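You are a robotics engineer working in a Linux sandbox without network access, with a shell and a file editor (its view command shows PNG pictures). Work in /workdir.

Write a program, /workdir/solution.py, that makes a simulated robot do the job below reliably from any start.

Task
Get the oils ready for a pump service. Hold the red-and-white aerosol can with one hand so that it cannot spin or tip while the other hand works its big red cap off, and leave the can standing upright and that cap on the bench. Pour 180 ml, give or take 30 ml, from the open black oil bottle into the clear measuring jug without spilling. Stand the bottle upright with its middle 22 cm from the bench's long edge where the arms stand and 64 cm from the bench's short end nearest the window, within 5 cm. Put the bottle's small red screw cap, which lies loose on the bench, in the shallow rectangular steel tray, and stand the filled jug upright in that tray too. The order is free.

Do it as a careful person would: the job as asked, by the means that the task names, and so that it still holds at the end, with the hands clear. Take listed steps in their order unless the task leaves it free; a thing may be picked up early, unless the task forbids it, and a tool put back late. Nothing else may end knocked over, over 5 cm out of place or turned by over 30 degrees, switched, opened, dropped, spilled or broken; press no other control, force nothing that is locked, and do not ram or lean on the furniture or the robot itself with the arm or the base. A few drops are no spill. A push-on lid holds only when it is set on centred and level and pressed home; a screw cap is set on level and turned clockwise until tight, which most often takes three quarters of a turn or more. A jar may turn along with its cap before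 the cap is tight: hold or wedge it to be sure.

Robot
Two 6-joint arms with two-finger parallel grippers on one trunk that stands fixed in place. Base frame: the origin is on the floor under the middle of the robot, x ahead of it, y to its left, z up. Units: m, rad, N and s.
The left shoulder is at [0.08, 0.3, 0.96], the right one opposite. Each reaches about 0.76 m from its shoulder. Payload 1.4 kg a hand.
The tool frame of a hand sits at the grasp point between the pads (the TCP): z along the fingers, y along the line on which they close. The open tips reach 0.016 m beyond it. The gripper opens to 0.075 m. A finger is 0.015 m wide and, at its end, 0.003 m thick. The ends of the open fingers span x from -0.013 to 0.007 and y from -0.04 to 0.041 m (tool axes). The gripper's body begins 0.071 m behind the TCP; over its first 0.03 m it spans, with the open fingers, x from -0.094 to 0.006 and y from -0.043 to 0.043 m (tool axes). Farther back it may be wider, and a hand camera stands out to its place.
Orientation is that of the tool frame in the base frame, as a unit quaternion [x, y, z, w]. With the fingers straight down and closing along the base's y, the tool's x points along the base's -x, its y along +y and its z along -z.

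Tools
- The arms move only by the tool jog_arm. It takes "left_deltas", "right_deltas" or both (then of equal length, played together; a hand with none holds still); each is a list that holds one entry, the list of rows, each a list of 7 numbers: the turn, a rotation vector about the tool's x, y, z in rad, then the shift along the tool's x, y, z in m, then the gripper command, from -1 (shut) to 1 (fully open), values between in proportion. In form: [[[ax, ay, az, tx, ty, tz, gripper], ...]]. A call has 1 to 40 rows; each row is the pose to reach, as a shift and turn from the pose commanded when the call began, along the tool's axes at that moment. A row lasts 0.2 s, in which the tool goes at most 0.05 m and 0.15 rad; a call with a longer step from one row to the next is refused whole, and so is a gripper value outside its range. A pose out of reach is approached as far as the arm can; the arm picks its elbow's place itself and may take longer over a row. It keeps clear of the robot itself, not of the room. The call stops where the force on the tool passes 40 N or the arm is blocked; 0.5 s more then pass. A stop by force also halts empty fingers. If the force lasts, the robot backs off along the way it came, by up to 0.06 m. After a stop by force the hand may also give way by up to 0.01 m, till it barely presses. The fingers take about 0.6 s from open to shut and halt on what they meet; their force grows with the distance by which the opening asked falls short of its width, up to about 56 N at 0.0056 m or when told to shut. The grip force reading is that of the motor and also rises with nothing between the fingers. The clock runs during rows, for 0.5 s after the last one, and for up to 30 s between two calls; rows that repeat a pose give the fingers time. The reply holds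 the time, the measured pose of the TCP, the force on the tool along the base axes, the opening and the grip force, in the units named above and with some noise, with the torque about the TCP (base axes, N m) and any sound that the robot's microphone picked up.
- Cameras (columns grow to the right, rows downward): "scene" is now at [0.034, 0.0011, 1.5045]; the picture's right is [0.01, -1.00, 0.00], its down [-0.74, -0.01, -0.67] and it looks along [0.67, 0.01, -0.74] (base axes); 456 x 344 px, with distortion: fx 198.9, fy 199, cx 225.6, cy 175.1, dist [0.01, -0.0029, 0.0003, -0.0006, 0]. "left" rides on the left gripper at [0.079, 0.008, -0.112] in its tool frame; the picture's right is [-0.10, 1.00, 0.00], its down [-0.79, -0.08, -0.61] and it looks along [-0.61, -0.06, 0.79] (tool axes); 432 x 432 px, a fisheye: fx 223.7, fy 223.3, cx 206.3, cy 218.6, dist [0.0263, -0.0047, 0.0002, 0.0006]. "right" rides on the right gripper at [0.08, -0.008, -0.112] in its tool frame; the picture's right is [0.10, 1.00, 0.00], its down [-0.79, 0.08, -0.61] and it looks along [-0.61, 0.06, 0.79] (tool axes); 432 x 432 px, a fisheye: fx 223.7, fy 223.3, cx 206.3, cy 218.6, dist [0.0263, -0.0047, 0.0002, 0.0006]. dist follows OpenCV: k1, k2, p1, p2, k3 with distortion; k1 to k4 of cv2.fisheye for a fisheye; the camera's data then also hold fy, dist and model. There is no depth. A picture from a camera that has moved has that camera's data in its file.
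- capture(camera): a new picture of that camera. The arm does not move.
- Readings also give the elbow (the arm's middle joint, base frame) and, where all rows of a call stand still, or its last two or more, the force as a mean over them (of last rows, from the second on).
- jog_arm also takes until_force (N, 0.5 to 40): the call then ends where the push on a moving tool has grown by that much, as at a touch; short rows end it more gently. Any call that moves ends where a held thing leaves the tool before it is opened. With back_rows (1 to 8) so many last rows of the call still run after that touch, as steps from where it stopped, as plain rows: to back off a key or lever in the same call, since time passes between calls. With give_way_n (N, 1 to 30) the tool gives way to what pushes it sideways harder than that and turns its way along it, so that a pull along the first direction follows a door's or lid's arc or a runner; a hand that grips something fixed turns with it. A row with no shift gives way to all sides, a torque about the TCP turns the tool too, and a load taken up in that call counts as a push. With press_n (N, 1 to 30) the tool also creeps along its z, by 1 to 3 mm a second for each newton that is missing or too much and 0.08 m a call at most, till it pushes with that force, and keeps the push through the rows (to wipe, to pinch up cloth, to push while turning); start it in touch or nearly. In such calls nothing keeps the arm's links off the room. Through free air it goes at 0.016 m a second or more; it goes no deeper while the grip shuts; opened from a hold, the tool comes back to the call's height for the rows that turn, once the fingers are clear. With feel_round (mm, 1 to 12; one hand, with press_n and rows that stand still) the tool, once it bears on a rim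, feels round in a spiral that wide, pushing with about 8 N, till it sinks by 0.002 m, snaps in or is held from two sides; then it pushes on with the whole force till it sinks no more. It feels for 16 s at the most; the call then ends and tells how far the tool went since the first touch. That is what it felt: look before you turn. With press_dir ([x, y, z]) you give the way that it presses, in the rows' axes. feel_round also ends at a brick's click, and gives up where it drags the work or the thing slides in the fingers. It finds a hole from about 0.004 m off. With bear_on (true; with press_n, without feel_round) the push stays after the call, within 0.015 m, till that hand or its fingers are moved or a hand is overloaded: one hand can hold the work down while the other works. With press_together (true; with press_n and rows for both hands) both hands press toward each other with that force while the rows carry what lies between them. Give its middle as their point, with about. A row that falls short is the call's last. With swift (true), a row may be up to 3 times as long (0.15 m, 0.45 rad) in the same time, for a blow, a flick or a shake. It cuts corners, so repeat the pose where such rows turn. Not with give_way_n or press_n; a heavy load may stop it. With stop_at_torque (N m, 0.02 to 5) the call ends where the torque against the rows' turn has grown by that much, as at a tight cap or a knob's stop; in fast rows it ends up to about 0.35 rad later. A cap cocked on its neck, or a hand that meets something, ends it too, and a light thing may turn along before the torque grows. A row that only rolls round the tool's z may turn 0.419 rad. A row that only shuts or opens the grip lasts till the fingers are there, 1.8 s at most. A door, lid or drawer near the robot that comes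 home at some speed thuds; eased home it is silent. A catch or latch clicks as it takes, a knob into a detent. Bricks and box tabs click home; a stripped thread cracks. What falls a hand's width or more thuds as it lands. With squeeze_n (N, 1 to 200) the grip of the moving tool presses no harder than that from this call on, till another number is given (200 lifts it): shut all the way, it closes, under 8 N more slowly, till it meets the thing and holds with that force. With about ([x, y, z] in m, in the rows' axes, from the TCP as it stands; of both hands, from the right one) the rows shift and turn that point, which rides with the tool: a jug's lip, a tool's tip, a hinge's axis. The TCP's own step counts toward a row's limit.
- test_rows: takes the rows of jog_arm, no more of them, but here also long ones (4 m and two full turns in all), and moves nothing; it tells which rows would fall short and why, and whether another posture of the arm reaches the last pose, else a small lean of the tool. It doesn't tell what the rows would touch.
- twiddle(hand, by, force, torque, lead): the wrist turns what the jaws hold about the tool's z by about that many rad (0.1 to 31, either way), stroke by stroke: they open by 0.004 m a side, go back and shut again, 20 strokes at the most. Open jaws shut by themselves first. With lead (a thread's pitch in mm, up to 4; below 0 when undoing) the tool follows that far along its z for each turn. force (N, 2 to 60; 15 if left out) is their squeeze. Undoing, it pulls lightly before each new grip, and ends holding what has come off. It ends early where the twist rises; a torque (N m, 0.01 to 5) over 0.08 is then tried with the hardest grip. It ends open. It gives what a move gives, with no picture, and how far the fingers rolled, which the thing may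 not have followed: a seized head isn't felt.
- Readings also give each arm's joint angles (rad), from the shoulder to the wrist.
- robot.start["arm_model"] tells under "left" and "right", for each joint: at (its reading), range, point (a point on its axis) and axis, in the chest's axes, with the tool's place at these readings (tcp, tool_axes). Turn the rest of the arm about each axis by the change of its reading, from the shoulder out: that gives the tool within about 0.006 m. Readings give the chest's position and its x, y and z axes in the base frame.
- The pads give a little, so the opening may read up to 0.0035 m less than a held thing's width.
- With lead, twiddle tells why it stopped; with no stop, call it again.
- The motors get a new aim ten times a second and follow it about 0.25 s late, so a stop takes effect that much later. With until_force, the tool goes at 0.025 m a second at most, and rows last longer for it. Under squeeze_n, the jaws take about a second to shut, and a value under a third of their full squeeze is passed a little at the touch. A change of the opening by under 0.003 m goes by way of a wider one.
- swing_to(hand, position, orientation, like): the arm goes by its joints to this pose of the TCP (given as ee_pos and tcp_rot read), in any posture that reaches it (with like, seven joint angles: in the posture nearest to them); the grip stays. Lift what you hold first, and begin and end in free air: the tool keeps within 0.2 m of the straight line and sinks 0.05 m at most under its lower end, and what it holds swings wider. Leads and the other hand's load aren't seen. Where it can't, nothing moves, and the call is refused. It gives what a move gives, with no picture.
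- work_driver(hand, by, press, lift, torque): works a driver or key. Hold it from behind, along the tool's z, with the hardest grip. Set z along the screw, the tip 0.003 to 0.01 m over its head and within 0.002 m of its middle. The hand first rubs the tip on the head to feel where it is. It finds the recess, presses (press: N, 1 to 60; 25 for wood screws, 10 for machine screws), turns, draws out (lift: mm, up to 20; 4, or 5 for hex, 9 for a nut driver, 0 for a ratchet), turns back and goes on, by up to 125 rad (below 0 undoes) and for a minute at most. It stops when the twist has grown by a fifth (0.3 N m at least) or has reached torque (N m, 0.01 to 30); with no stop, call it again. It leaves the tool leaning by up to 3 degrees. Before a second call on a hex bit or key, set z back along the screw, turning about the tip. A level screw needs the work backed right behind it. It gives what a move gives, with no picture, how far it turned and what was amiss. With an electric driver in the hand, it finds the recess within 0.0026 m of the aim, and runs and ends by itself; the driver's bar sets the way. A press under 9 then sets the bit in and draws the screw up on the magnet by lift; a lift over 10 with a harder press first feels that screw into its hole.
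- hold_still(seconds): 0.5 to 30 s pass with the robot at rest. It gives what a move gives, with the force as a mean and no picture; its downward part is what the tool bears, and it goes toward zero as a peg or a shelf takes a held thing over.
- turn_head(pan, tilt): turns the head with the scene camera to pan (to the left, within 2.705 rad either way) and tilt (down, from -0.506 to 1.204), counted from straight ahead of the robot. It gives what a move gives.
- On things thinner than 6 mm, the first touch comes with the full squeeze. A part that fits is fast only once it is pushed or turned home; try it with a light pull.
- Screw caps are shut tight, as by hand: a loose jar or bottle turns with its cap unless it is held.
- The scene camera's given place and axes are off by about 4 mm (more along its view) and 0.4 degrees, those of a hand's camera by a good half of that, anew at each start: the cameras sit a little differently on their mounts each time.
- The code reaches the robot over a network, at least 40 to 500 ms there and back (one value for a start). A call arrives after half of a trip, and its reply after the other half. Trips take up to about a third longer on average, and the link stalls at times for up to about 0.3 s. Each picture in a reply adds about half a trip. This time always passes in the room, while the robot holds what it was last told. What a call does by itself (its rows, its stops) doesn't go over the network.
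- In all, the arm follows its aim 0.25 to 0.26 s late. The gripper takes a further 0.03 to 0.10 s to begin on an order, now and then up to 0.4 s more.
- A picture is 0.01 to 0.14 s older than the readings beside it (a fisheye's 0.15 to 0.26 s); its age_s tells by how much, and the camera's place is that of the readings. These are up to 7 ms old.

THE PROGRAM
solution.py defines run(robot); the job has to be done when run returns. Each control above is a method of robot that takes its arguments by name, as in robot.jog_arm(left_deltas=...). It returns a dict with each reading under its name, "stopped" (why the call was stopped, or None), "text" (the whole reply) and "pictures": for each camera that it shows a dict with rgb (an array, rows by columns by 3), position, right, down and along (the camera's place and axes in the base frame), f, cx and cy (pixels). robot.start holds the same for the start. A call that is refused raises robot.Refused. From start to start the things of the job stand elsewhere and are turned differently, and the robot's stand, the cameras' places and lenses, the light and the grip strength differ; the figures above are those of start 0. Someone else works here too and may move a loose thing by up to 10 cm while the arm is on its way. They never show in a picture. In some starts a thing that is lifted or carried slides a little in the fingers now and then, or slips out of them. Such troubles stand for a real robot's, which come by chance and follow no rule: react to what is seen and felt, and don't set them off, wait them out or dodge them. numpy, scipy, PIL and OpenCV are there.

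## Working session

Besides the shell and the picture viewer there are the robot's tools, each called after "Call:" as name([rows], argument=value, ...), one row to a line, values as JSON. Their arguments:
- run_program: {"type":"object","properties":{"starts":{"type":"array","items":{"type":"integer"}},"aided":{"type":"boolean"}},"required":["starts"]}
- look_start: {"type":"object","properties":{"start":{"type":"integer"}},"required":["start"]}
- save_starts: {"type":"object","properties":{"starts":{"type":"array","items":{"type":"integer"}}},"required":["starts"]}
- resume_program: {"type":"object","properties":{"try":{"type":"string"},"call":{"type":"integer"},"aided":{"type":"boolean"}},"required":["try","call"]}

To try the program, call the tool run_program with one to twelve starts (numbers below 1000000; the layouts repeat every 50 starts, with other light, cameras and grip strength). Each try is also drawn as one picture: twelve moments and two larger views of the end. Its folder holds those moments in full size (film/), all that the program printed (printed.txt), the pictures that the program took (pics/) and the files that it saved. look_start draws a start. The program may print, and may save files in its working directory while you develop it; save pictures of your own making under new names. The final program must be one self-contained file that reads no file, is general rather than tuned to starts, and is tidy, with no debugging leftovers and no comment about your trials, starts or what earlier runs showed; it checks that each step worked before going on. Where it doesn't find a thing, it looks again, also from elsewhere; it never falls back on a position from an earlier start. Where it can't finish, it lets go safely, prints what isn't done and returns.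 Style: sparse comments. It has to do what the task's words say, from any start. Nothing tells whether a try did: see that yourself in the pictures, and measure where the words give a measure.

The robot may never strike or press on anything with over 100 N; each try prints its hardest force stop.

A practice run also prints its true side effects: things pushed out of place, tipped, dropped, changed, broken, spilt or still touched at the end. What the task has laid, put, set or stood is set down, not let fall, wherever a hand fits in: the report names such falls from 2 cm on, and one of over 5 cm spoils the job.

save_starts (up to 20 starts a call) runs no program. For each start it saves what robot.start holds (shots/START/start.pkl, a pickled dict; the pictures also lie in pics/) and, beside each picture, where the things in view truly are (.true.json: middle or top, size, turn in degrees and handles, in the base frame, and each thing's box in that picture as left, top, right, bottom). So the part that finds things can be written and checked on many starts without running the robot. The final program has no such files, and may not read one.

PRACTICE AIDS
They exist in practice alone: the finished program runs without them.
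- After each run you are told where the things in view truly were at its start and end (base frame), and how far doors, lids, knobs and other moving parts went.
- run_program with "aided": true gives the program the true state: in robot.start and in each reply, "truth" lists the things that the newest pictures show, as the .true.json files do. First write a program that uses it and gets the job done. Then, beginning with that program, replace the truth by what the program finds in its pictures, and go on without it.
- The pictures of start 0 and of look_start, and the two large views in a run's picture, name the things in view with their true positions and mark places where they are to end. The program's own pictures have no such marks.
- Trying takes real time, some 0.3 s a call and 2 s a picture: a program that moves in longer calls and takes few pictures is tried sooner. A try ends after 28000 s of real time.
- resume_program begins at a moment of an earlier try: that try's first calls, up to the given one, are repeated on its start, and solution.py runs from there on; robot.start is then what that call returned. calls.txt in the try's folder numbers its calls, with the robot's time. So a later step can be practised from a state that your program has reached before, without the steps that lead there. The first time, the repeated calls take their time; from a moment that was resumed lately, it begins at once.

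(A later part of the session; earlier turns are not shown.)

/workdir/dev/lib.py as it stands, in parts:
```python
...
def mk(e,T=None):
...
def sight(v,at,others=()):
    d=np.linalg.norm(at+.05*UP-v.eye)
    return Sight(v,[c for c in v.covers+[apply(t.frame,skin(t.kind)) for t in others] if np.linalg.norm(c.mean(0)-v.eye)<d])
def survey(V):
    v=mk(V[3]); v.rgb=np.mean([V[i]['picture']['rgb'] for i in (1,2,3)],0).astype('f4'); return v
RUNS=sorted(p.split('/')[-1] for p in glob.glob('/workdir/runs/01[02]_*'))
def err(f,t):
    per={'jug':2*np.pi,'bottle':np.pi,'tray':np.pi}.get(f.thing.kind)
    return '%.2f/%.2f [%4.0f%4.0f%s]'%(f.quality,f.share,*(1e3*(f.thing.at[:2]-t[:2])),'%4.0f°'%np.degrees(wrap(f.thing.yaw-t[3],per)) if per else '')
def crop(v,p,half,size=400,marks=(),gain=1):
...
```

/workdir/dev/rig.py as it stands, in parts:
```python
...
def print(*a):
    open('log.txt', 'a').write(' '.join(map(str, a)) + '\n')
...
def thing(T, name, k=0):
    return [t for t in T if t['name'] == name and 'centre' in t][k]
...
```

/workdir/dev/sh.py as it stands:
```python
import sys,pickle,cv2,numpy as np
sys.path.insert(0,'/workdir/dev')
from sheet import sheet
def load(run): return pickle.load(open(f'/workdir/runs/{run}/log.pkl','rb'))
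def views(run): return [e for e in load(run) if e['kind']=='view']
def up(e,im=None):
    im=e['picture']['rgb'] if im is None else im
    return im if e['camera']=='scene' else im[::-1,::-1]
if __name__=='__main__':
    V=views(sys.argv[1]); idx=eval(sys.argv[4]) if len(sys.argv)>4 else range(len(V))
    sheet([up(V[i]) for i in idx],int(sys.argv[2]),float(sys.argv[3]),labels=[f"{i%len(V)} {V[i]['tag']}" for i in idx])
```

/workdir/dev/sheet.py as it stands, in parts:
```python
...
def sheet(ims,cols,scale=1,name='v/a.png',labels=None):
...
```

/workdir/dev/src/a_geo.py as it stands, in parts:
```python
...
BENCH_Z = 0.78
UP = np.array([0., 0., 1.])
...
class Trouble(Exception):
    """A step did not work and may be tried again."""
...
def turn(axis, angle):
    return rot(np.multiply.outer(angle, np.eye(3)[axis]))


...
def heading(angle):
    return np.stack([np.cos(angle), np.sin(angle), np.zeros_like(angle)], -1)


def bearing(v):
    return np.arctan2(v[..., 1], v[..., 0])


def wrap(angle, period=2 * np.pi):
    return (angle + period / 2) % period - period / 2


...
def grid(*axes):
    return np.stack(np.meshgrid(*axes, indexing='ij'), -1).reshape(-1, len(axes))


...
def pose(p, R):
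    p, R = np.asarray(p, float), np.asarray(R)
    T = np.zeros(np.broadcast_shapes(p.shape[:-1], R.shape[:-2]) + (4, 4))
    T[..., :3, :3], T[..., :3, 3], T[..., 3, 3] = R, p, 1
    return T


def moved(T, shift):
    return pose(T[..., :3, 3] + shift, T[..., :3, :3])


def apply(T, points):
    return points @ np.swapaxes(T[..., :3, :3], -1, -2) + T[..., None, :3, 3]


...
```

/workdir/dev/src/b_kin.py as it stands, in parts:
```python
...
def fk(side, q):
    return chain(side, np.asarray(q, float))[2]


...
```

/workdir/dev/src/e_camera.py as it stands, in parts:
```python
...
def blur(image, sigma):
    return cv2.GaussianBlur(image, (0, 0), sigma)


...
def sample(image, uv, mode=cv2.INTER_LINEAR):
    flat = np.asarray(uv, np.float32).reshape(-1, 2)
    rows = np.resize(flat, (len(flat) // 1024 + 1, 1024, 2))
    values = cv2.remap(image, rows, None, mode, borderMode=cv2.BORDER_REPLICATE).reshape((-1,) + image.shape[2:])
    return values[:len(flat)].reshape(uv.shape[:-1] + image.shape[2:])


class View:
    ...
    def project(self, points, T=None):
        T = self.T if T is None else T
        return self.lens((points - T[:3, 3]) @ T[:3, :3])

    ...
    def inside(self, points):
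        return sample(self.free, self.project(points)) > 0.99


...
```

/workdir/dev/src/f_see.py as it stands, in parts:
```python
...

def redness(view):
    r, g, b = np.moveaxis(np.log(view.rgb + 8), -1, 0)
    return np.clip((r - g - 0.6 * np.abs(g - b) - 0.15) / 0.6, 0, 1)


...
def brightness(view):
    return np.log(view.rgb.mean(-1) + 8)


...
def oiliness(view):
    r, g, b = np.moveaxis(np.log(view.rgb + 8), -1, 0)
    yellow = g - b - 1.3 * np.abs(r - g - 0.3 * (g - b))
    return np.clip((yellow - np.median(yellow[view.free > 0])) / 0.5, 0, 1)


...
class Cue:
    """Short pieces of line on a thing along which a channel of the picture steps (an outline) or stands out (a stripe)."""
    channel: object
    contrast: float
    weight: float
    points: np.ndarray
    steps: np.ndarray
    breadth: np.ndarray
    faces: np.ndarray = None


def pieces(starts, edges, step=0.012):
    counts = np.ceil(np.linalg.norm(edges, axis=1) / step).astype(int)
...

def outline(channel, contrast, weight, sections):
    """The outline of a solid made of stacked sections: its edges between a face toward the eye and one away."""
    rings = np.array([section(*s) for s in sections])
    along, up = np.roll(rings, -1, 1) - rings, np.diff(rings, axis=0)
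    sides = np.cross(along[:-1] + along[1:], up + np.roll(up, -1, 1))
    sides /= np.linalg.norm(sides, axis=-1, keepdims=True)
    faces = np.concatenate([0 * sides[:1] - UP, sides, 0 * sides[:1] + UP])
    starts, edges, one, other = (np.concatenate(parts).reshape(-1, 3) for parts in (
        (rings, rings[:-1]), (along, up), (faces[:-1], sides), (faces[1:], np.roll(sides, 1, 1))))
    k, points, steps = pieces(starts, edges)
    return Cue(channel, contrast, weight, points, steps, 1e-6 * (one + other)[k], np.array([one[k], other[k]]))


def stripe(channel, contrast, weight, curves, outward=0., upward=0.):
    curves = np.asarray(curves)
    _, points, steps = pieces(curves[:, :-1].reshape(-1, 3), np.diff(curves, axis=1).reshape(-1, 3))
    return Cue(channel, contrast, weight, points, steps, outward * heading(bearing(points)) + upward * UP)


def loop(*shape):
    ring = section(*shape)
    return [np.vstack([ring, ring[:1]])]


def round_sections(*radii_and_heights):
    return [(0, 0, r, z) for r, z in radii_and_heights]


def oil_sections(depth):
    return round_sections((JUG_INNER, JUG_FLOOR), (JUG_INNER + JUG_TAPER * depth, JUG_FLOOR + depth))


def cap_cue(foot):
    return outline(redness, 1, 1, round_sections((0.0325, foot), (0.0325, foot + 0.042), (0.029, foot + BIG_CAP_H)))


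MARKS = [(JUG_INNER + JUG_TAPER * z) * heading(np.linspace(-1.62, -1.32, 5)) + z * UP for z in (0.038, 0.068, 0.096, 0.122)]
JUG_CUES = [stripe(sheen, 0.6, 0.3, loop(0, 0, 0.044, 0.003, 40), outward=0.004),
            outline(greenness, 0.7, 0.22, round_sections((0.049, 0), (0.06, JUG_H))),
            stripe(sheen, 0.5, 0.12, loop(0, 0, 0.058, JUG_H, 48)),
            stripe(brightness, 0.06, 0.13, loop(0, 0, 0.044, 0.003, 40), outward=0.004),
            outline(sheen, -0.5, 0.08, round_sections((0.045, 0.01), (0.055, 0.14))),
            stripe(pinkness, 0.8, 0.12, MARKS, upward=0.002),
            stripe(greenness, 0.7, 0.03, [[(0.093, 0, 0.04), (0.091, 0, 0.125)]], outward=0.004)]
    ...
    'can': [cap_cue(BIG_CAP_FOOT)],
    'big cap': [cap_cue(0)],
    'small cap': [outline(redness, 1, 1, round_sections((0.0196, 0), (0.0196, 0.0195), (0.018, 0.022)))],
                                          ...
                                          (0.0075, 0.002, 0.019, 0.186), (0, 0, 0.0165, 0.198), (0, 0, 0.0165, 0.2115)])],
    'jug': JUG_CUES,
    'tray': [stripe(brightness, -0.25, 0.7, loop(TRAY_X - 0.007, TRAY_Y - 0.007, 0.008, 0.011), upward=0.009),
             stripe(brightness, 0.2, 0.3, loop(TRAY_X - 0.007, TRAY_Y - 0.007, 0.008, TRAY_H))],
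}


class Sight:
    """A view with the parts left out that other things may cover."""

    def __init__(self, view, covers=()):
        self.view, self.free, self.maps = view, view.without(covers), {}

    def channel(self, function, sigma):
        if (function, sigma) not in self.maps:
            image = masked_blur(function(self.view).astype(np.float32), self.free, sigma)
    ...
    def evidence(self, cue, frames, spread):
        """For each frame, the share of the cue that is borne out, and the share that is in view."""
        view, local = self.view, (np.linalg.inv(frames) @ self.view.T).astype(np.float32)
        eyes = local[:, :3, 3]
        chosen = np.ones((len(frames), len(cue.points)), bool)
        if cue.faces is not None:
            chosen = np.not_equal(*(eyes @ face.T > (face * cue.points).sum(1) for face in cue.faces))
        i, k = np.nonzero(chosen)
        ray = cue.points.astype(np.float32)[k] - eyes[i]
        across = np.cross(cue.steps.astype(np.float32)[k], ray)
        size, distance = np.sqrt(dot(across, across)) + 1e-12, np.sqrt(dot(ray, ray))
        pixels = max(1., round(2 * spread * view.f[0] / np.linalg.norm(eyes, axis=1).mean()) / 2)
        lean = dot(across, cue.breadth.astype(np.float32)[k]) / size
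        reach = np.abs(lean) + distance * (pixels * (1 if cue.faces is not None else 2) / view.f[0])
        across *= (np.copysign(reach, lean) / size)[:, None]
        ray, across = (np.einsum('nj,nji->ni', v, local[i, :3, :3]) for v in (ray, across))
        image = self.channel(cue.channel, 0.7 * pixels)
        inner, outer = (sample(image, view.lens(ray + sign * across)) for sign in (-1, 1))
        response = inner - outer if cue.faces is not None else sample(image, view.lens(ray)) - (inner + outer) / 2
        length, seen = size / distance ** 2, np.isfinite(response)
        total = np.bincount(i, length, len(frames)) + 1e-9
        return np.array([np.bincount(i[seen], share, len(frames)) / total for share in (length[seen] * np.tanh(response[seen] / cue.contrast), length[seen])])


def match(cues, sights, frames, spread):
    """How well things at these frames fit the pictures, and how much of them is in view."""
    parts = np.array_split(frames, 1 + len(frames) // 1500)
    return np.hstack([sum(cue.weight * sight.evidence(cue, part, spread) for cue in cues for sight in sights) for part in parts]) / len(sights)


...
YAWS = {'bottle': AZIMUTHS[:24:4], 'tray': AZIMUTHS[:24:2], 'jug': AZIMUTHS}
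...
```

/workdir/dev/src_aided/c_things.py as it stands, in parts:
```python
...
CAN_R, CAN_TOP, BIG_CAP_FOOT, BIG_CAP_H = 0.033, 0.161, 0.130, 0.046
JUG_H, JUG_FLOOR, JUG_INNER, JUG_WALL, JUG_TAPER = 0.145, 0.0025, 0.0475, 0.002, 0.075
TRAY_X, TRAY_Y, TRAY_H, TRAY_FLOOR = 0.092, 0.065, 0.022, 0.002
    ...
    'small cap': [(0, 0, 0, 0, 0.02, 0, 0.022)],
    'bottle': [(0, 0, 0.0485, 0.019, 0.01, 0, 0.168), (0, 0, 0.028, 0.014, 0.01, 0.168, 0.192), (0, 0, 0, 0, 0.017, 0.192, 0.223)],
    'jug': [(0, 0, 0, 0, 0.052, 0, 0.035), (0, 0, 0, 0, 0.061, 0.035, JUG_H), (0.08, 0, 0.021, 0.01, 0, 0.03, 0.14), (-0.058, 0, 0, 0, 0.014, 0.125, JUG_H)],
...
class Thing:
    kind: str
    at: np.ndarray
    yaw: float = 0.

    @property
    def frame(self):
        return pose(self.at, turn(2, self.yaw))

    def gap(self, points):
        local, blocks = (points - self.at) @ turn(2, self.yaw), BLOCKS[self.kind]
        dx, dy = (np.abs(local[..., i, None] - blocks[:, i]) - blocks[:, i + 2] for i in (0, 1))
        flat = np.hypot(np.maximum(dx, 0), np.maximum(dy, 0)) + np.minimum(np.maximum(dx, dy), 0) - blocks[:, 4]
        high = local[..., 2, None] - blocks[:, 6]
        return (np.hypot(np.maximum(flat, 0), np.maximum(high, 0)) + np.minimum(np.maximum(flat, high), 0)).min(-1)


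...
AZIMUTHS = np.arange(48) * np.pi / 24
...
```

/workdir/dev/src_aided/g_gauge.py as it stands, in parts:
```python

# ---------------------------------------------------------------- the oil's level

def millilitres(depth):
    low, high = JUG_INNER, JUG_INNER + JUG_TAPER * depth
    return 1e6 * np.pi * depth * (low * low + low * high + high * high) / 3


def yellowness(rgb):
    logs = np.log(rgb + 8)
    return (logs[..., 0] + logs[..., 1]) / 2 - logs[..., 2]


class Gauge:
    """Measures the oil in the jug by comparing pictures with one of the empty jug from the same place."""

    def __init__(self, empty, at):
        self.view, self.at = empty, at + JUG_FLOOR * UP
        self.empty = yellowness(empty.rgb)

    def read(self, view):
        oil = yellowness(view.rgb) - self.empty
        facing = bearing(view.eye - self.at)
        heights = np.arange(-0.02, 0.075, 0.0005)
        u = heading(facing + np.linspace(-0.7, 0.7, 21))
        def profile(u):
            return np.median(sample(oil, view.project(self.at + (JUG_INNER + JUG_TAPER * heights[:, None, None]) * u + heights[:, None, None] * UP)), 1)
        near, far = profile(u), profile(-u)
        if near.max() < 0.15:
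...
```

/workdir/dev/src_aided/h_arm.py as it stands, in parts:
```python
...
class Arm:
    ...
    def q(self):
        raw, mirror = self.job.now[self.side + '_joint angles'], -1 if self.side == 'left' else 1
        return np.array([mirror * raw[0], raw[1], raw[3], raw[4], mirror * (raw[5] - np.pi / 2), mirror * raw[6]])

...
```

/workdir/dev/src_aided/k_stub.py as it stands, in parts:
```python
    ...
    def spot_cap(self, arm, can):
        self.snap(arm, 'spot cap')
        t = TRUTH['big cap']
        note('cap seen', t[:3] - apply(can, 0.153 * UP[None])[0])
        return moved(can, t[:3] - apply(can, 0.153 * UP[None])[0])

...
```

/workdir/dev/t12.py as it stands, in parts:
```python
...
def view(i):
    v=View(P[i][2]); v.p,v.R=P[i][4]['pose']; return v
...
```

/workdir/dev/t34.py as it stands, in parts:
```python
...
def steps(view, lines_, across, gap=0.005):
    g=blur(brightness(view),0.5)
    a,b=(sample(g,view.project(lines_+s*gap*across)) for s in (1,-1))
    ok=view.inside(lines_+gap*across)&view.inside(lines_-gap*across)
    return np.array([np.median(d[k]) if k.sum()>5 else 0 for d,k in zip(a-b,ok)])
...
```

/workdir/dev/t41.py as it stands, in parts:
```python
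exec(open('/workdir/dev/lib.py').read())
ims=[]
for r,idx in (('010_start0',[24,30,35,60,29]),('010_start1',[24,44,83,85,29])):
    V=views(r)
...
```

View /workdir/v/a.png

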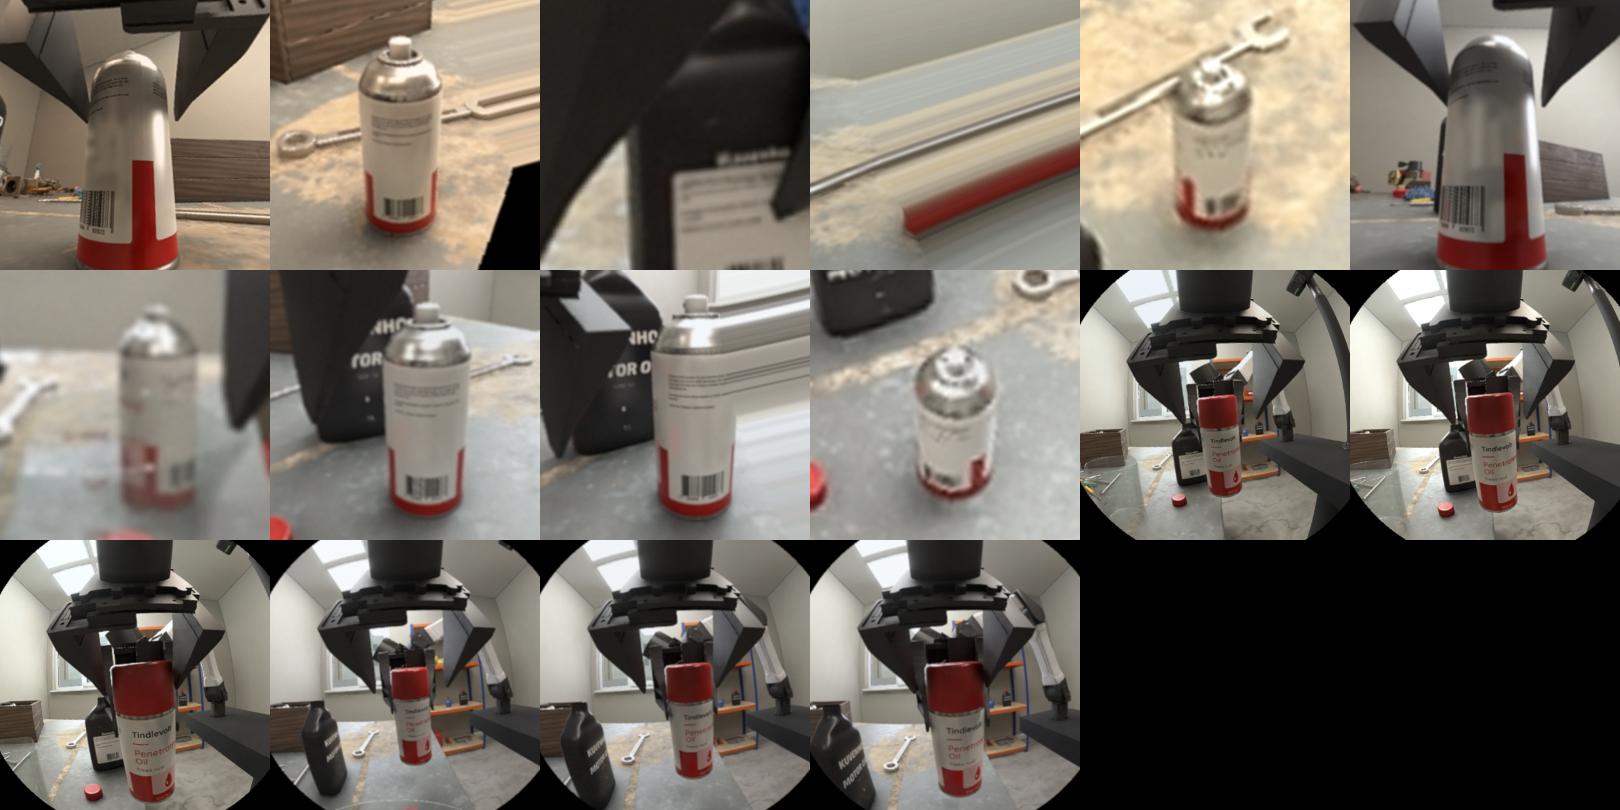

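```bash
cd /workdir; python - <<'EOF'
import re
p='dev/src/f_see.py'; s=open(p).read()
s=s.replace('''def redness(view):
    r, g, b = np.moveaxis(np.log(view.rgb + 8), -1, 0)
''','''def logs(view):
    return np.moveaxis(np.log(view.rgb + 8), -1, 0)


def redness(view):
    r, g, b = logs(view)
''')
s=s.replace("    r, g, b = np.moveaxis(np.log(view.rgb + 8), -1, 0)\n","    r, g, b = logs(view)\n")
s=s.replace('''    yellow = g - b - 1.3 * np.abs(r - g - 0.3 * (g - b))
    return np.clip((yellow - np.median(yellow[view.free > 0])) / 0.5, 0, 1)
''','''    return np.clip((g - b - np.median((g - b)[view.free > 0]) - 0.05) / 0.35, 0, 1)
''')
s=s.replace('''    faces: np.ndarray = None

''','''    faces: np.ndarray = None
    either_way: bool = False

''')
s=s.replace('''        length, seen = size''','''        response = np.abs(response) if cue.either_way else response
        length, seen = size''')
a=s.index('def oil_sections'); b=s.index('def cap_cue')
s=s[:a]+s[b:]
a=s.index('MARKS ='); b=s.index("    'big cap': [cap_cue(0)]")
s=s[:a]+'''MARKS = [(JUG_INNER + JUG_TAPER * z) * heading(np.linspace(-1.62, -1.32, 5)) + z * UP for z in (0.038, 0.068, 0.096, 0.122)]
JUG_TURN_CUES = [stripe(pinkness, 0.8, 0.7, MARKS, upward=0.002), stripe(greenness, 0.7, 0.3, [[(0.093, 0, 0.04), (0.091, 0, 0.125)]], outward=0.004)]
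CUES = {
    'can': [cap_cue(BIG_CAP_FOOT)],
    'open can': [outline(redness, 0.7, 0.6, round_sections((CAN_R, 0.004), (CAN_R, 0.016))),
                 replace(outline(brightness, 0.3, 0.4, round_sections((CAN_R, 0.02), (CAN_R, 0.128), (0.028, 0.14), (0.016, 0.149))), either_way=True)],
'''+s[b:]
s=s.replace("    'jug': JUG_CUES,\n","""    'jug': [stripe(sheen, 0.6, 0.35, loop(0, 0, 0.044, 0.003, 40), outward=0.004),
            outline(greenness, 0.7, 0.26, round_sections((0.049, 0), (0.06, JUG_H))),
            stripe(sheen, 0.5, 0.14, loop(0, 0, 0.058, JUG_H, 48)),
            stripe(brightness, 0.06, 0.15, loop(0, 0, 0.044, 0.003, 40), outward=0.004),
            outline(sheen, -0.5, 0.1, round_sections((0.045, 0.01), (0.055, 0.14)))],
""")
s=s.replace('''    'tray': [stripe(brightness, -0.25, 0.7, loop(TRAY_X - 0.007, TRAY_Y - 0.007, 0.008, 0.011), upward=0.009),
             stripe(brightness, 0.2, 0.3, loop(TRAY_X - 0.007, TRAY_Y - 0.007, 0.008, TRAY_H))],
}
''','''    'tray': [stripe(brightness, -0.25, 0.7, loop(TRAY_X - 0.007, TRAY_Y - 0.007, 0.008, 0.011), upward=0.009),
             stripe(brightness, 0.2, 0.3, loop(TRAY_X - 0.007, TRAY_Y - 0.007, 0.008, TRAY_H))],
}


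def cues_of(thing):
    if thing.oil < 0.004:
        return CUES[thing.kind]
    oil = round_sections((JUG_INNER, JUG_FLOOR), (JUG_INNER + JUG_TAPER * thing.oil, JUG_FLOOR + thing.oil))
    return [outline(oiliness, 0.6, 0.65, oil)] + [replace(cue, weight=0.7 * cue.weight) for cue in CUES['jug'][1:3] + CUES['jug'][4:]]
''')
a=s.index('def match(')
s=s[:a]+'''    def match(self, cues, frames, spread):
        """How well things at these frames fit the picture, and how much of them is in view."""
        parts = np.array_split(frames, 1 + len(frames) // 1500)
        return np.hstack([sum(cue.weight * self.evidence(cue, part, spread) for cue in cues) for part in parts])

    def refine(self, thing, spread=0.004, lift=0.):
        """The best fit near a thing's place; lift is how far its height may be off."""
        cues, start = cues_of(thing), np.r_[thing.at, thing.yaw]

        def merit(x, sharp):
            return self.match(cues, standing(x), sharp)[0] - 0.004 * ((x[:, 2] - start[2]) / (lift + 1e-6)) ** 2

        x = climb(merit, start, [spread, spread, lift, 25 * spread * (thing.kind in YAWS)], spread)
        return Find(replace(thing, at=x[:3], yaw=x[3]), *self.match(cues, standing(x[None]), 0.001)[:, 0])

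    def search(self, thing, places, count=3):
        """The best fits of a thing among places on the bench, best first."""
        yaws, spread, finds = YAWS.get(thing.kind, [thing.yaw]), 0.6 * PITCH[thing.kind], []
        trials = np.c_[np.repeat(places, len(yaws), 0), np.tile(yaws, len(places))]
        score = self.match(cues_of(thing)[:3 if thing.kind == 'jug' else 1], standing(trials), spread)[0]
        for _ in range(count):
            x = trials[score.argmax()]
            score[np.linalg.norm(trials[:, :3] - x[:3], axis=1) < 0.025] = -1
            finds.append(self.refine(replace(thing, at=x[:3], yaw=x[3]), spread))
        return sorted(finds, key=lambda find: -find.score)

    def jug_turn(self, at):
        """How well the jug's marks and handle fit each of the turns it may have."""
        score = self.match(JUG_TURN_CUES, pose(at, turn(2, JUG_TURNS)), 0.002)[0]
        return score - np.median(score)


def climb(merit, start, sigma, spread):
    """Cross-entropy search, which sharpens the pictures as it closes in."""
    rng, x, scatter = np.random.default_rng(0), np.array(start, float), np.diag(np.square(sigma))
    for sharp in np.geomspace(spread, 0.0007, 8).tolist() + [0.0007] * 3:
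        trials = rng.multivariate_normal(x, scatter, 100)
        best = trials[np.argsort(-merit(trials, sharp))[:12]]
        scatter, x = 0.25 * scatter + 0.75 * (best - x).T @ (best - x) / 12, best.mean(0)
    return x


def standing(x):
    return pose(x[..., :3], turn(2, x[..., 3]))


def border(view, lines, inward):
    """How much brighter the picture is just inside each line than just outside it."""
    grey = blur(brightness(view), 0.5)
    inner, outer = (sample(grey, view.project(lines + sign * inward)) for sign in (1, -1))
    seen = view.inside(lines + inward) & view.inside(lines - inward)
    return np.array([np.median(step[ok]) if ok.sum() > 10 else 0. for step, ok in zip(inner - outer, seen)])


def first_border(places, steps, least):
    strong = np.flatnonzero(steps > least)
    if not len(strong):
        raise Trouble("the bench's edges were not found")
    weights = np.maximum(steps - 0.5 * steps[strong[0]:strong[0] + 20].max(), 0) * (np.abs(np.arange(len(steps)) - strong[0]) < 25)
    return places @ weights / weights.sum()


def bench_edge(view):
    """The x of the bench's long edge next to the robot."""
    xs = np.arange(0.6, 0.2, -0.001)
    return first_border(xs, border(view, grid(xs, np.arange(-0.6, 0.3, 0.01), [BENCH_Z]).reshape(len(xs), -1, 3), np.array([0.004, 0, 0])), 0.25)


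def bench_end(view, edge):
    """The y of the bench's short end on the right, where the window is."""
    ys = np.arange(-0.55, -1.05, -0.001)
    lines = grid(ys, edge + np.arange(0.02, 0.5, 0.01), [BENCH_Z]).reshape(len(ys), -1, 3)[..., [1, 0, 2]]
    return first_border(ys, border(view, lines, np.array([0, 0.006, 0])), 0.1)
'''
s=s.replace('''class Sight:''','''YAWS = {'bottle': AZIMUTHS[:24:4], 'tray': AZIMUTHS[:24:2]}
JUG_TURNS = np.arange(96) * np.pi / 48
PITCH = {'can': 0.01, 'open can': 0.008, 'big cap': 0.01, 'small cap': 0.008, 'bottle': 0.014, 'jug': 0.004, 'tray': 0.008}


@dataclass
class Find:
    thing: Thing
    score: float
    share: float

    @property
    def quality(self):
        return self.score / max(self.share, 0.4)


class Sight:''')
s=s.replace("length[seen])])\n\n\n    def match","length[seen])])\n\n    def match")
open(p,'w').write(s)
p='dev/src/c_things.py'; s=open(p).read()
s=s.replace("    yaw: float = 0.\n","    yaw: float = 0.\n    oil: float = 0.\n")
s=s.replace("    'bottle': [(0, 0, 0.0485, 0.019, 0.01, 0, 0.168), (0, 0, 0.028, 0.014, 0.01, 0.168, 0.192), (0, 0, 0, 0, 0.017, 0.192, 0.223)],","    'bottle': [(0, 0, 0.0415, 0.012, 0.017, 0, 0.166), (0, 0, 0.027, 0.006, 0.019, 0.166, 0.19), (0, 0, 0, 0, 0.018, 0.19, 0.223)],")
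open(p,'w').write(s)
open('dev/src/g_gauge.py','w').write('''

# ---------------------------------------------------------------- the oil's level

def millilitres(depth):
    low, high = JUG_INNER, JUG_INNER + JUG_TAPER * depth
    return 1e6 * np.pi * depth * (low * low + low * high + high * high) / 3


def oil_depth(view, at, most):
    """The height of the amber band on the jug's near wall, looked for up to a given depth."""
    step = 0.00025
    heights = np.arange(-0.016, most + 0.016, step)[:, None, None]
    around = heading(bearing(view.eye - at) + np.linspace(-0.75, 0.75, 41))
    wall = view.project(at + (JUG_INNER + JUG_TAPER * heights) * around + (JUG_FLOOR + heights) * UP)
    r, g, b = (sample(np.ascontiguousarray(channel), wall) for channel in logs(view))

    def rise(image):
        slope = np.gradient(cv2.GaussianBlur(image, (1, 0), 0, sigmaY=4), step, axis=0)
        return np.sort(slope, axis=1)[:, 6:-6].mean(1)

    heights, up, down = heights.ravel(), rise(g - b), -rise(r - b + 2 * (r - g))
    foot = np.argmax(up * (np.abs(heights) < 0.009))
    top = np.argmax(down * (heights > heights[foot]) * (heights < heights[foot] + most))
    note('gauge', heights[foot] * 1e3, heights[top] * 1e3, up[foot], down[top])  #D
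    return heights[top] - heights[foot] if up[foot] > 25 and down[top] > 25 else 0.
''')
EOF
cat > dev/t42.py <<'EOF'
exec(open('/workdir/dev/lib.py').read())
for r in RUNS:
    V=views(r); v=survey(V); t=V[3]['truth']; e=bench_edge(v)
    print('%.0f %.0f %.0f'%(1e3*(e-t['edge']),1e3*(bench_end(v,e)-t['end']),1e3*(bench_end(mk(V[0]),e)-t['end'])),end=' | ')
print()
def note(*a): print('(%.1f %.1f %.0f %.0f)'%a[1:],end=' ')
for r in RUNS[:2]:
    V=views(r); P=[i for i,e in enumerate(V) if e['tag'] in('empty','pour','full')]
    e=V[P[0]]; at=e['things']['jug'][1]; jug=Sight(mk(e)).search(Thing('jug',at),at+grid(*[np.arange(-.04,.04,.004)]*2,[0]))[0]; print(err(jug,e['truth']['jug']))
    d=0
    for i in P[5:]:
        v=mk(V[i]); print(i,'%.1f'%V[i]['clock'],end=' '); d=oil_depth(v,jug.thing.at,d+.015); f=Sight(v).refine(replace(jug.thing,oil=d)); print('%.0f ml'%millilitres(d),err(f,np.r_[jug.thing.at,0]))
EOF
python dev/t42.py
```

```text
-2 6 4 | -1 -8 -7 | 0 -3 -5 | -10 4 9 | -2 5 4 | 1 -12 -13 | 5 -11 -10 | -3 -21 -13 | 3 -9 -10 | -1 -0 -2 | -3 -11 -4 | -3 11 9 | -3 -1 -1 | 0 -7 -10 | 
0.27/0.94 [  -6  11 -90°]
43 287.7 (0.3 4.3 2 7) 0 ml 0.26/0.96 [   2  -4   0°]
44 288.8 (0.5 3.8 1 6) 0 ml 0.28/0.96 [   2  -4   0°]
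45 289.8 (-0.2 0.0 1 6) 0 ml 0.27/0.96 [   2  -4   0°]
46 290.9 (0.3 3.8 1 6) 0 ml 0.24/0.95 [   2  -4   0°]
47 291.9 (0.8 6.3 66 58) 39 ml 0.24/0.98 [  -1  -3   0°]
48 293.0 (2.0 9.5 91 125) 54 ml 0.43/0.98 [  -0  -3   0°]
49 293.9 (1.5 14.0 81 121) 90 ml 0.40/0.98 [  -1  -4   0°]
50 294.7 (1.8 17.5 78 130) 114 ml 0.38/0.98 [   0  -3   0°]
51 295.6 (1.8 18.8 80 159) 124 ml 0.38/0.98 [   1  -4   0°]
52 296.4 (1.5 21.3 77 183) 144 ml 0.36/0.98 [  -0  -4   0°]
53 297.3 (1.8 23.0 78 180) 156 ml 0.36/0.98 [   0  -4   0°]
54 303.3 (1.8 24.3 42 207) 165 ml 0.28/0.98 [   1  -6   0°]
0.32/0.92 [ -26   1   0°]
52 359.8 (-2.7 3.0 1 7) 0 ml 0.32/0.92 [   0  -0   0°]
53 361.2 (-3.2 3.3 2 6) 0 ml 0.34/0.92 [   0   0   0°]
54 362.7 (-3.7 0.0 1 6) 0 ml 0.30/0.92 [   0  -0   0°]
55 364.1 (8.8 21.8 24 13) 0 ml 0.29/0.93 [   4  -7   0°]
56 365.6 (2.3 10.0 109 118) 56 ml 0.48/0.95 [   1  -2   0°]
57 366.8 (2.3 14.8 107 162) 90 ml 0.41/0.95 [   2  -2   0°]
58 368.0 (2.5 19.3 107 186) 122 ml 0.37/0.95 [   2  -3   0°]
59 369.3 (2.5 22.0 107 182) 143 ml 0.34/0.95 [   2  -3   0°]
60 370.5 (2.5 26.0 108 216) 173 ml 0.33/0.95 [   1  -3   0°]
61 371.7 (2.5 28.0 109 241) 188 ml 0.31/0.95 [   1  -3   0°]
62 373.0 (2.5 29.5 105 253) 200 ml 0.30/0.95 [   2  -3   0°]
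63 374.3 (2.8 30.5 107 243) 205 ml 0.29/0.95 [   1  -3   0°]
64 375.8 (2.5 32.5 108 203) 223 ml 0.28/0.95 [   1  -3   0°]
65 376.9 (2.5 33.3 108 199) 229 ml 0.28/0.95 [   2  -3   0°]
66 378.2 (2.8 35.0 107 194) 240 ml 0.29/0.95 [   1  -3   0°]
67 379.4 (2.5 35.8 107 198) 248 ml 0.29/0.95 [   2  -3   0°]
68 380.7 (2.5 36.3 109 194) 252 ml 0.29/0.95 [   2  -3   0°]
69 381.9 (2.8 36.8 107 188) 254 ml 0.29/0.95 [   1  -3   0°]
70 383.1 (2.5 37.3 108 208) 260 ml 0.29/0.95 [   1  -3   0°]
71 384.4 (2.8 37.8 108 207) 262 ml 0.29/0.95 [   1  -3   0°]
72 385.6 (2.8 38.0 107 203) 264 ml 0.29/0.94 [   1  -3   0°]
73 386.8 (2.8 38.0 107 199) 264 ml 0.30/0.95 [   1  -3   0°]
74 388.0 (2.8 38.3 108 204) 266 ml 0.29/0.94 [   1  -3   0°]
75 389.2 (2.8 38.3 107 205) 266 ml 0.29/0.95 [   1  -3   0°]
76 390.5 (2.8 38.3 108 203) 266 ml 0.29/0.95 [   1  -3   0°]
77 397.6 (2.3 38.3 53 212) 270 ml 0.26/0.95 [   3  -6   0°]
```

```bash
cd /workdir; cat > dev/t43.py <<'EOF'
exec(open('/workdir/dev/lib.py').read())
A=[];B=[]
for r,idx,d in (('010_start0',[53,54,59,60,70,72],.0225),('010_start1',[77,82,83,85],.036)):
    V=views(r)
    for i in idx:
        e=V[i]; v=mk(e); at=e['things']['jug'][1]; th=Thing('jug',at,0,d)
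        f=sight(v,at).search(th,at+grid(*[np.arange(-.04,.04,.004)]*2,[0]))[0]; S=sight(v,at)
        print(i,err(f,e['truth']['jug']),[np.round(S.evidence(c,f.thing.frame[None],.001)[:,0],2).tolist() for c in cues_of(th)])
        A.append(crop(v,f.thing.at+.03*UP,.08,160)); v.rgb=np.repeat(255*oiliness(v)[...,None],3,2); B.append(crop(v,f.thing.at+.03*UP,.08,160,[(cues_of(th)[:1],f.thing.frame,(255,0,0))]))
sheet(A+B,10,1)
EOF
python dev/t43.py
```

```text
53 0.35/0.98 [  -6   8 -90°] [[0.44, 1.0], [0.34, 0.88], [-0.04, 0.97], [-0.03, 1.0]]
54 0.28/0.98 [  -4   5 -90°] [[0.27, 1.0], [0.45, 0.9], [0.06, 0.99], [0.09, 1.0]]
59 0.44/1.00 [  -5   4 -90°] [[0.4, 1.0], [0.61, 1.0], [0.37, 1.0], [0.49, 1.0]]
60 0.30/0.71 [  -7   6 -90°] [[0.23, 0.78], [0.3, 0.66], [0.02, 0.34], [0.11, 0.64]]
70 0.36/0.93 [  -7   6 -90°] [[0.38, 1.0], [0.44, 0.86], [0.02, 0.62], [0.05, 0.85]]
72 0.24/0.61 [  -6   9 -90°] [[0.1, 0.51], [0.2, 0.73], [0.45, 1.0], [0.04, 0.74]]
77 0.26/0.95 [ -23  -5   0°] [[0.31, 1.0], [0.43, 0.84], [-0.34, 0.91], [-0.0, 0.85]]
82 0.34/1.00 [ -14  -7   0°] [[0.37, 1.0], [0.23, 1.0], [0.34, 1.0], [0.4, 1.0]]
83 0.16/0.93 [ -22  -6   0°] [[0.18, 1.0], [0.2, 0.82], [-0.2, 0.75], [0.29, 0.84]]
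85 0.15/0.86 [ -21  -3   0°] [[0.16, 1.0], [0.12, 0.61], [-0.02, 0.51], [0.13, 0.66]]
```

View /workdir/v/a.png

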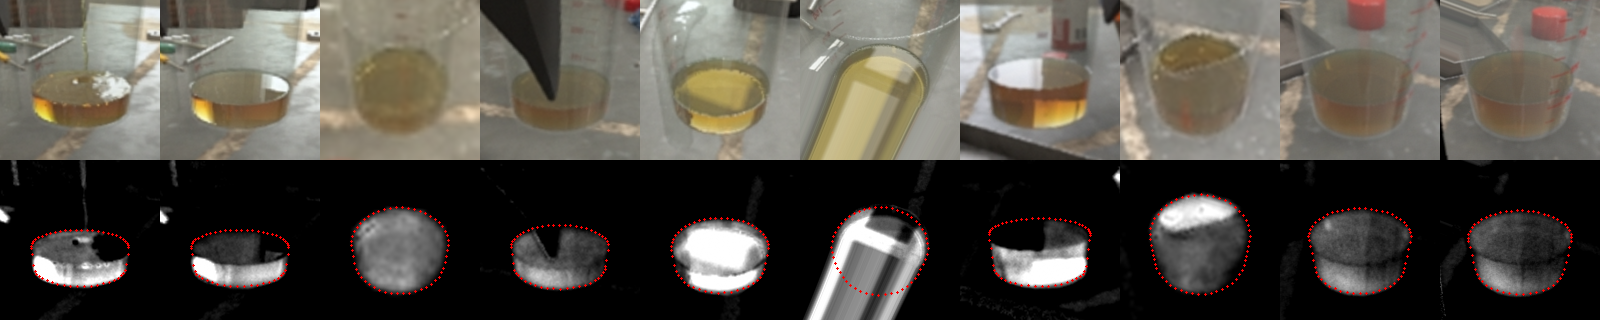

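```bash
cd /workdir; python - <<'EOF'
p='dev/src/f_see.py'; s=open(p).read()
s=s.replace('''    return np.clip((g - b - np.median((g - b)[view.free > 0]) - 0.05) / 0.35, 0, 1)
''','''    amber = 0.3 * r + 0.7 * g - b
    return np.clip((amber - np.median(amber[view.free > 0]) - 0.04) / 0.25, 0, 1)
''')
s=s.replace("def outline(channel, contrast, weight, sections):","def outline(channel, contrast, weight, sections, breadth=1e-6):")
s=s.replace("1e-6 * (one + other)[k]","breadth / 2 * (one + other)[k]")
s=s.replace("[outline(oiliness, 0.6, 0.65, oil)] + [replace(cue, weight=0.7 * cue.weight) for cue in CUES['jug'][1:3] + CUES['jug'][4:]]","[outline(oiliness, 0.6, 0.7, oil, 0.001)] + [replace(cue, weight=0.75 * cue.weight) for cue in CUES['jug'][1:3]]")
open(p,'w').write(s)
EOF
python dev/t43.py | cut -c1-70
cat > dev/t44.py <<'EOF'
exec(open('/workdir/dev/lib.py').read())
G=grid(*[np.arange(-.032,.033,.004)]*2,[0])
for r in RUNS[2:]:
    V=views(r); votes=np.zeros(96); out=[]
    for i in range(4,16):
        e=V[i]; v=mk(e); t=e['truth']['jug']; at=np.r_[t[:2],BENCH_Z]
        others=[Thing(k,np.r_[x[:2],BENCH_Z],x[3]) for k,x in e['truth'].items() if k in('can','bottle')]
        S=sight(v,at,others); th=Thing('jug',at,t[3]); share=S.match(cues_of(th),th.frame[None],.002)[1,0]
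        if share<.5 or np.linalg.norm(at-v.eye)>.45: continue
        f=S.refine(th,.005)
        if f.quality<.27: out.append('x%.2f'%f.quality); continue
        c=S.jug_turn(f.thing.at); votes+=c; k=votes.argmax(); far=np.abs(wrap(JUG_TURNS-JUG_TURNS[k]))>.4
        out.append('%d:%.0f°(%.2f)'%(i,np.degrees(wrap(JUG_TURNS[k]-t[3])),votes[k]-votes[far].max()))
    print(r[-2:],*out)
for r in RUNS[:2]:
    V=views(r)
    for i,e in enumerate(V):
        v=mk(e)
        if e['tag'] in('spot cap','at cap'):
            s=[s for s,a in e['arms'].items() if a['held']=='can'][0]; T=fk(s,e['arms'][s]['q'])@e['arms'][s]['hold']; S=Sight(v)
            x=climb(lambda t,sh:S.match(CUES['can'],moved(T,t),sh)[0],[0,0,0],[.008]*3,.008); q=S.match(CUES['can'],moved(T,x)[None],.001)[:,0]
            print(i,e['tag'],'%.2f/%.2f'%(q[0]/q[1],q[1]),1e3*x,'vs truth',1e3*(apply(moved(T,x),.153*UP[None])[0]-e['truth']['big cap'][:3]))
        elif e['things'].get('can',[0])[0]=='open can' and not any(a['held']=='open can' for a in e['arms'].values()) and e['tag']!='pour':
            at=e['things']['can'][1]; others=[Thing(*t) for k,t in e['things'].items() if k in('bottle',)]; S=sight(v,at,others); th=Thing('open can',at)
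            if S.match(cues_of(th),th.frame[None],.002)[1,0]>.5: print(' ',i,e['camera'][0],'%.2f'%np.linalg.norm(at-v.eye),err(S.refine(th,.006),e['truth']['can']),'off %.2f'%S.refine(replace(th,at=at+[.06,-.06,0]),.006).quality,end=';')
    print()
EOF
python dev/t44.py
```

```text
53 0.51/0.97 [  -7   9 -90°] [[0.63, 1.0], [0.32, 0.88], [-0.05, 0.97]
54 0.42/0.98 [  -5   6 -90°] [[0.46, 1.0], [0.42, 0.9], [0.05, 0.98]]
59 0.61/1.00 [  -5   4 -90°] [[0.64, 1.0], [0.61, 1.0], [0.37, 1.0]]
60 0.51/0.71 [  -7   6 -90°] [[0.44, 0.78], [0.29, 0.66], [0.02, 0.34]
70 0.58/0.94 [  -7   7 -90°] [[0.65, 1.0], [0.4, 0.87], [0.07, 0.65]]
72 0.37/0.60 [  -6   9 -90°] [[0.2, 0.51], [0.2, 0.73], [0.42, 1.0]]
77 0.42/0.96 [ -23  -3   0°] [[0.5, 1.0], [0.41, 0.84], [-0.32, 0.91]]
82 0.49/1.00 [ -13  -6   0°] [[0.59, 1.0], [0.26, 1.0], [0.28, 1.0]]
83 0.35/0.94 [ -22  -6   0°] [[0.45, 1.0], [0.18, 0.82], [-0.21, 0.75]
85 0.38/0.87 [ -21  -3   0°] [[0.45, 1.0], [0.09, 0.61], [-0.01, 0.51]
52 5:142°(0.04) 6:-60°(0.05) 11:0°(0.20) 12:-1°(0.24) 13:-1°(0.56)
53 4:4°(0.12) 5:-4°(0.48) 6:-4°(0.58) 10:-4°(0.90) 11:-4°(1.18) 12:-4°(1.12) 13:-4°(1.37)
54 4:2°(0.34) 5:2°(0.52) 6:2°(0.87) 8:-1°(1.40) 9:-1°(1.79) 10:-1°(2.30) 11:-1°(2.37) 12:-1°(2.48) 13:-1°(2.56) 14:-1°(2.94) 15:-1°(3.50)
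55 4:-3°(0.52) 5:-4°(1.05) 6:-4°(1.37) 11:-4°(1.49) 12:-4°(1.92) 13:-4°(1.94)
56 4:2°(0.42) 5:2°(0.89) 6:5°(0.64) 9:5°(0.55) 10:2°(0.97) 11:2°(1.23) 12:2°(1.76) 13:2°(1.92) 14:2°(2.33)
57 5:41°(0.00) 6:-0°(0.56) 10:-0°(0.46) 11:-0°(0.77) 12:-16°(0.86) 13:-0°(1.06) 14:-0°(1.53)
58 5:67°(0.04) 6:-116°(0.02) 10:0°(0.34) 11:0°(0.54) 12:0°(0.52) 13:0°(0.69)
59 5:-2°(0.26) 6:-5°(0.37) 11:-7°(0.13) 12:-3°(0.05) 13:-3°(0.69)
60 5:161°(0.10) 9:-8°(0.15) 10:-8°(0.41) 11:3°(0.75) 12:-8°(1.06) 13:-4°(1.56) 14:-4°(1.70)
61 6:-5°(0.13) 9:-13°(0.32) 11:-5°(0.40) 12:-2°(0.55) 13:-2°(0.65)
62 4:4°(0.20) 5:-3°(0.43) 6:-3°(0.82) 8:-3°(0.77) 9:-3°(0.74) 10:-3°(1.24) 11:-3°(1.07) 12:-3°(1.42) 13:-3°(2.06)
63 4:120°(0.03) 5:2°(0.27) 6:2°(0.61) 10:-1°(0.96) 11:-1°(0.79) 12:-1°(0.89) 13:-1°(0.97)
17 spot cap 0.47/1.00 [-3.4 -6.5 -6.1] vs truth [-4.6 -9.8 -3. ]
18 spot cap 0.44/1.00 [-3.2 -3.6 -5.9] vs truth [-4.4 -6.9 -3. ]
19 at cap 0.47/0.83 [-3.5 -2.5 -6.5] vs truth [-4.6 -4.8 -3.5]
  24 r 0.13 0.35/0.94 [ -10   3] off 0.18;  26 s 0.95 0.38/1.00 [  -4   4] off 0.15;  29 s 0.95 0.38/1.00 [  -4   4] off 0.15;  30 r 0.37 0.38/1.00 [   1   3] off 0.08;  32 r 0.31 0.33/1.00 [  -6   2] off 0.33;  33 r 0.27 0.43/0.51 [  -8   4] off 0.14;  59 s 0.95 0.38/1.00 [  -3   6] off 0.15;  61 s 0.95 0.38/1.00 [  -4   8] off 0.15;  66 s 0.95 0.38/1.00 [  -4   8] off 0.15;  69 s 0.95 0.38/1.00 [  -4   8] off 0.15;  70 l 0.74 0.39/0.63 [  -1   1] off 0.17;  71 s 0.95 0.38/1.00 [  -4   8] off 0.15;  72 l 0.61 0.44/0.51 [   2  -2] off 0.13;  74 l 0.60 0.45/0.51 [   1 -11] off 0.09;  75 l 0.72 0.47/0.75 [  -3  19] off 0.24;  76 s 0.95 0.38/1.00 [  -4   8] off 0.15;  77 l 0.71 0.54/0.70 [  -7  20] off 0.22;  78 l 0.71 0.55/0.63 [  -7  21] off 0.17;  79 s 0.95 0.38/1.00 [  -4   8] off 0.15;
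17 spot cap 0.40/1.00 [ -4.8 -19.2  -9.4] vs truth [-16.1 -19.9  -3.3]
18 spot cap 0.42/0.83 [ -4.  -14.4  -9.5] vs truth [-15.2 -15.1  -3.3]
19 at cap 0.42/0.83 [ -0.8 -14.   -9.4] vs truth [-13.5 -12.3  -3.5]
  24 r 0.13 0.44/0.94 [ -17  -3] off 0.14;  26 s 0.82 0.30/1.00 [ -15   1] off 0.08;  29 s 0.83 0.29/1.00 [ -15   1] off 0.14;  31 s 0.83 0.30/1.00 [ -15  -4] off 0.16;  36 s 0.83 0.29/1.00 [ -15   1] off 0.17;  40 s 0.83 0.30/1.00 [ -17  -4] off 0.18;  44 l 0.60 0.19/0.99 [ -18  -4] off 0.12;  45 s 0.83 0.30/1.00 [ -17  -4] off 0.17;  46 l 0.59 0.19/1.00 [ -20  -5] off 0.10;  47 l 0.59 0.20/1.00 [ -20  -5] off 0.09;  77 l 0.59 0.19/1.00 [ -20  -6] off 0.10;  79 s 0.83 0.36/1.00 [ -17  -4] off 0.19;  80 r 0.19 0.22/0.45 [ -17   4] off 0.29;  81 r 0.18 0.36/0.55 [ -12  -8] off 0.17;  82 s 0.83 0.35/1.00 [ -14   1] off 0.26;  83 l 0.31 0.39/1.00 [ -19  -7] off 0.13;  84 s 0.83 0.35/1.00 [ -14   1] off 0.27;  85 l 0.25 0.40/0.90 [ -18  -5] off 0.17;  86 l 0.22 0.42/0.78 [ -18  -6] off 0.17;  87 l 0.22 0.44/0.70 [ -18  -7] off 0.16;
```

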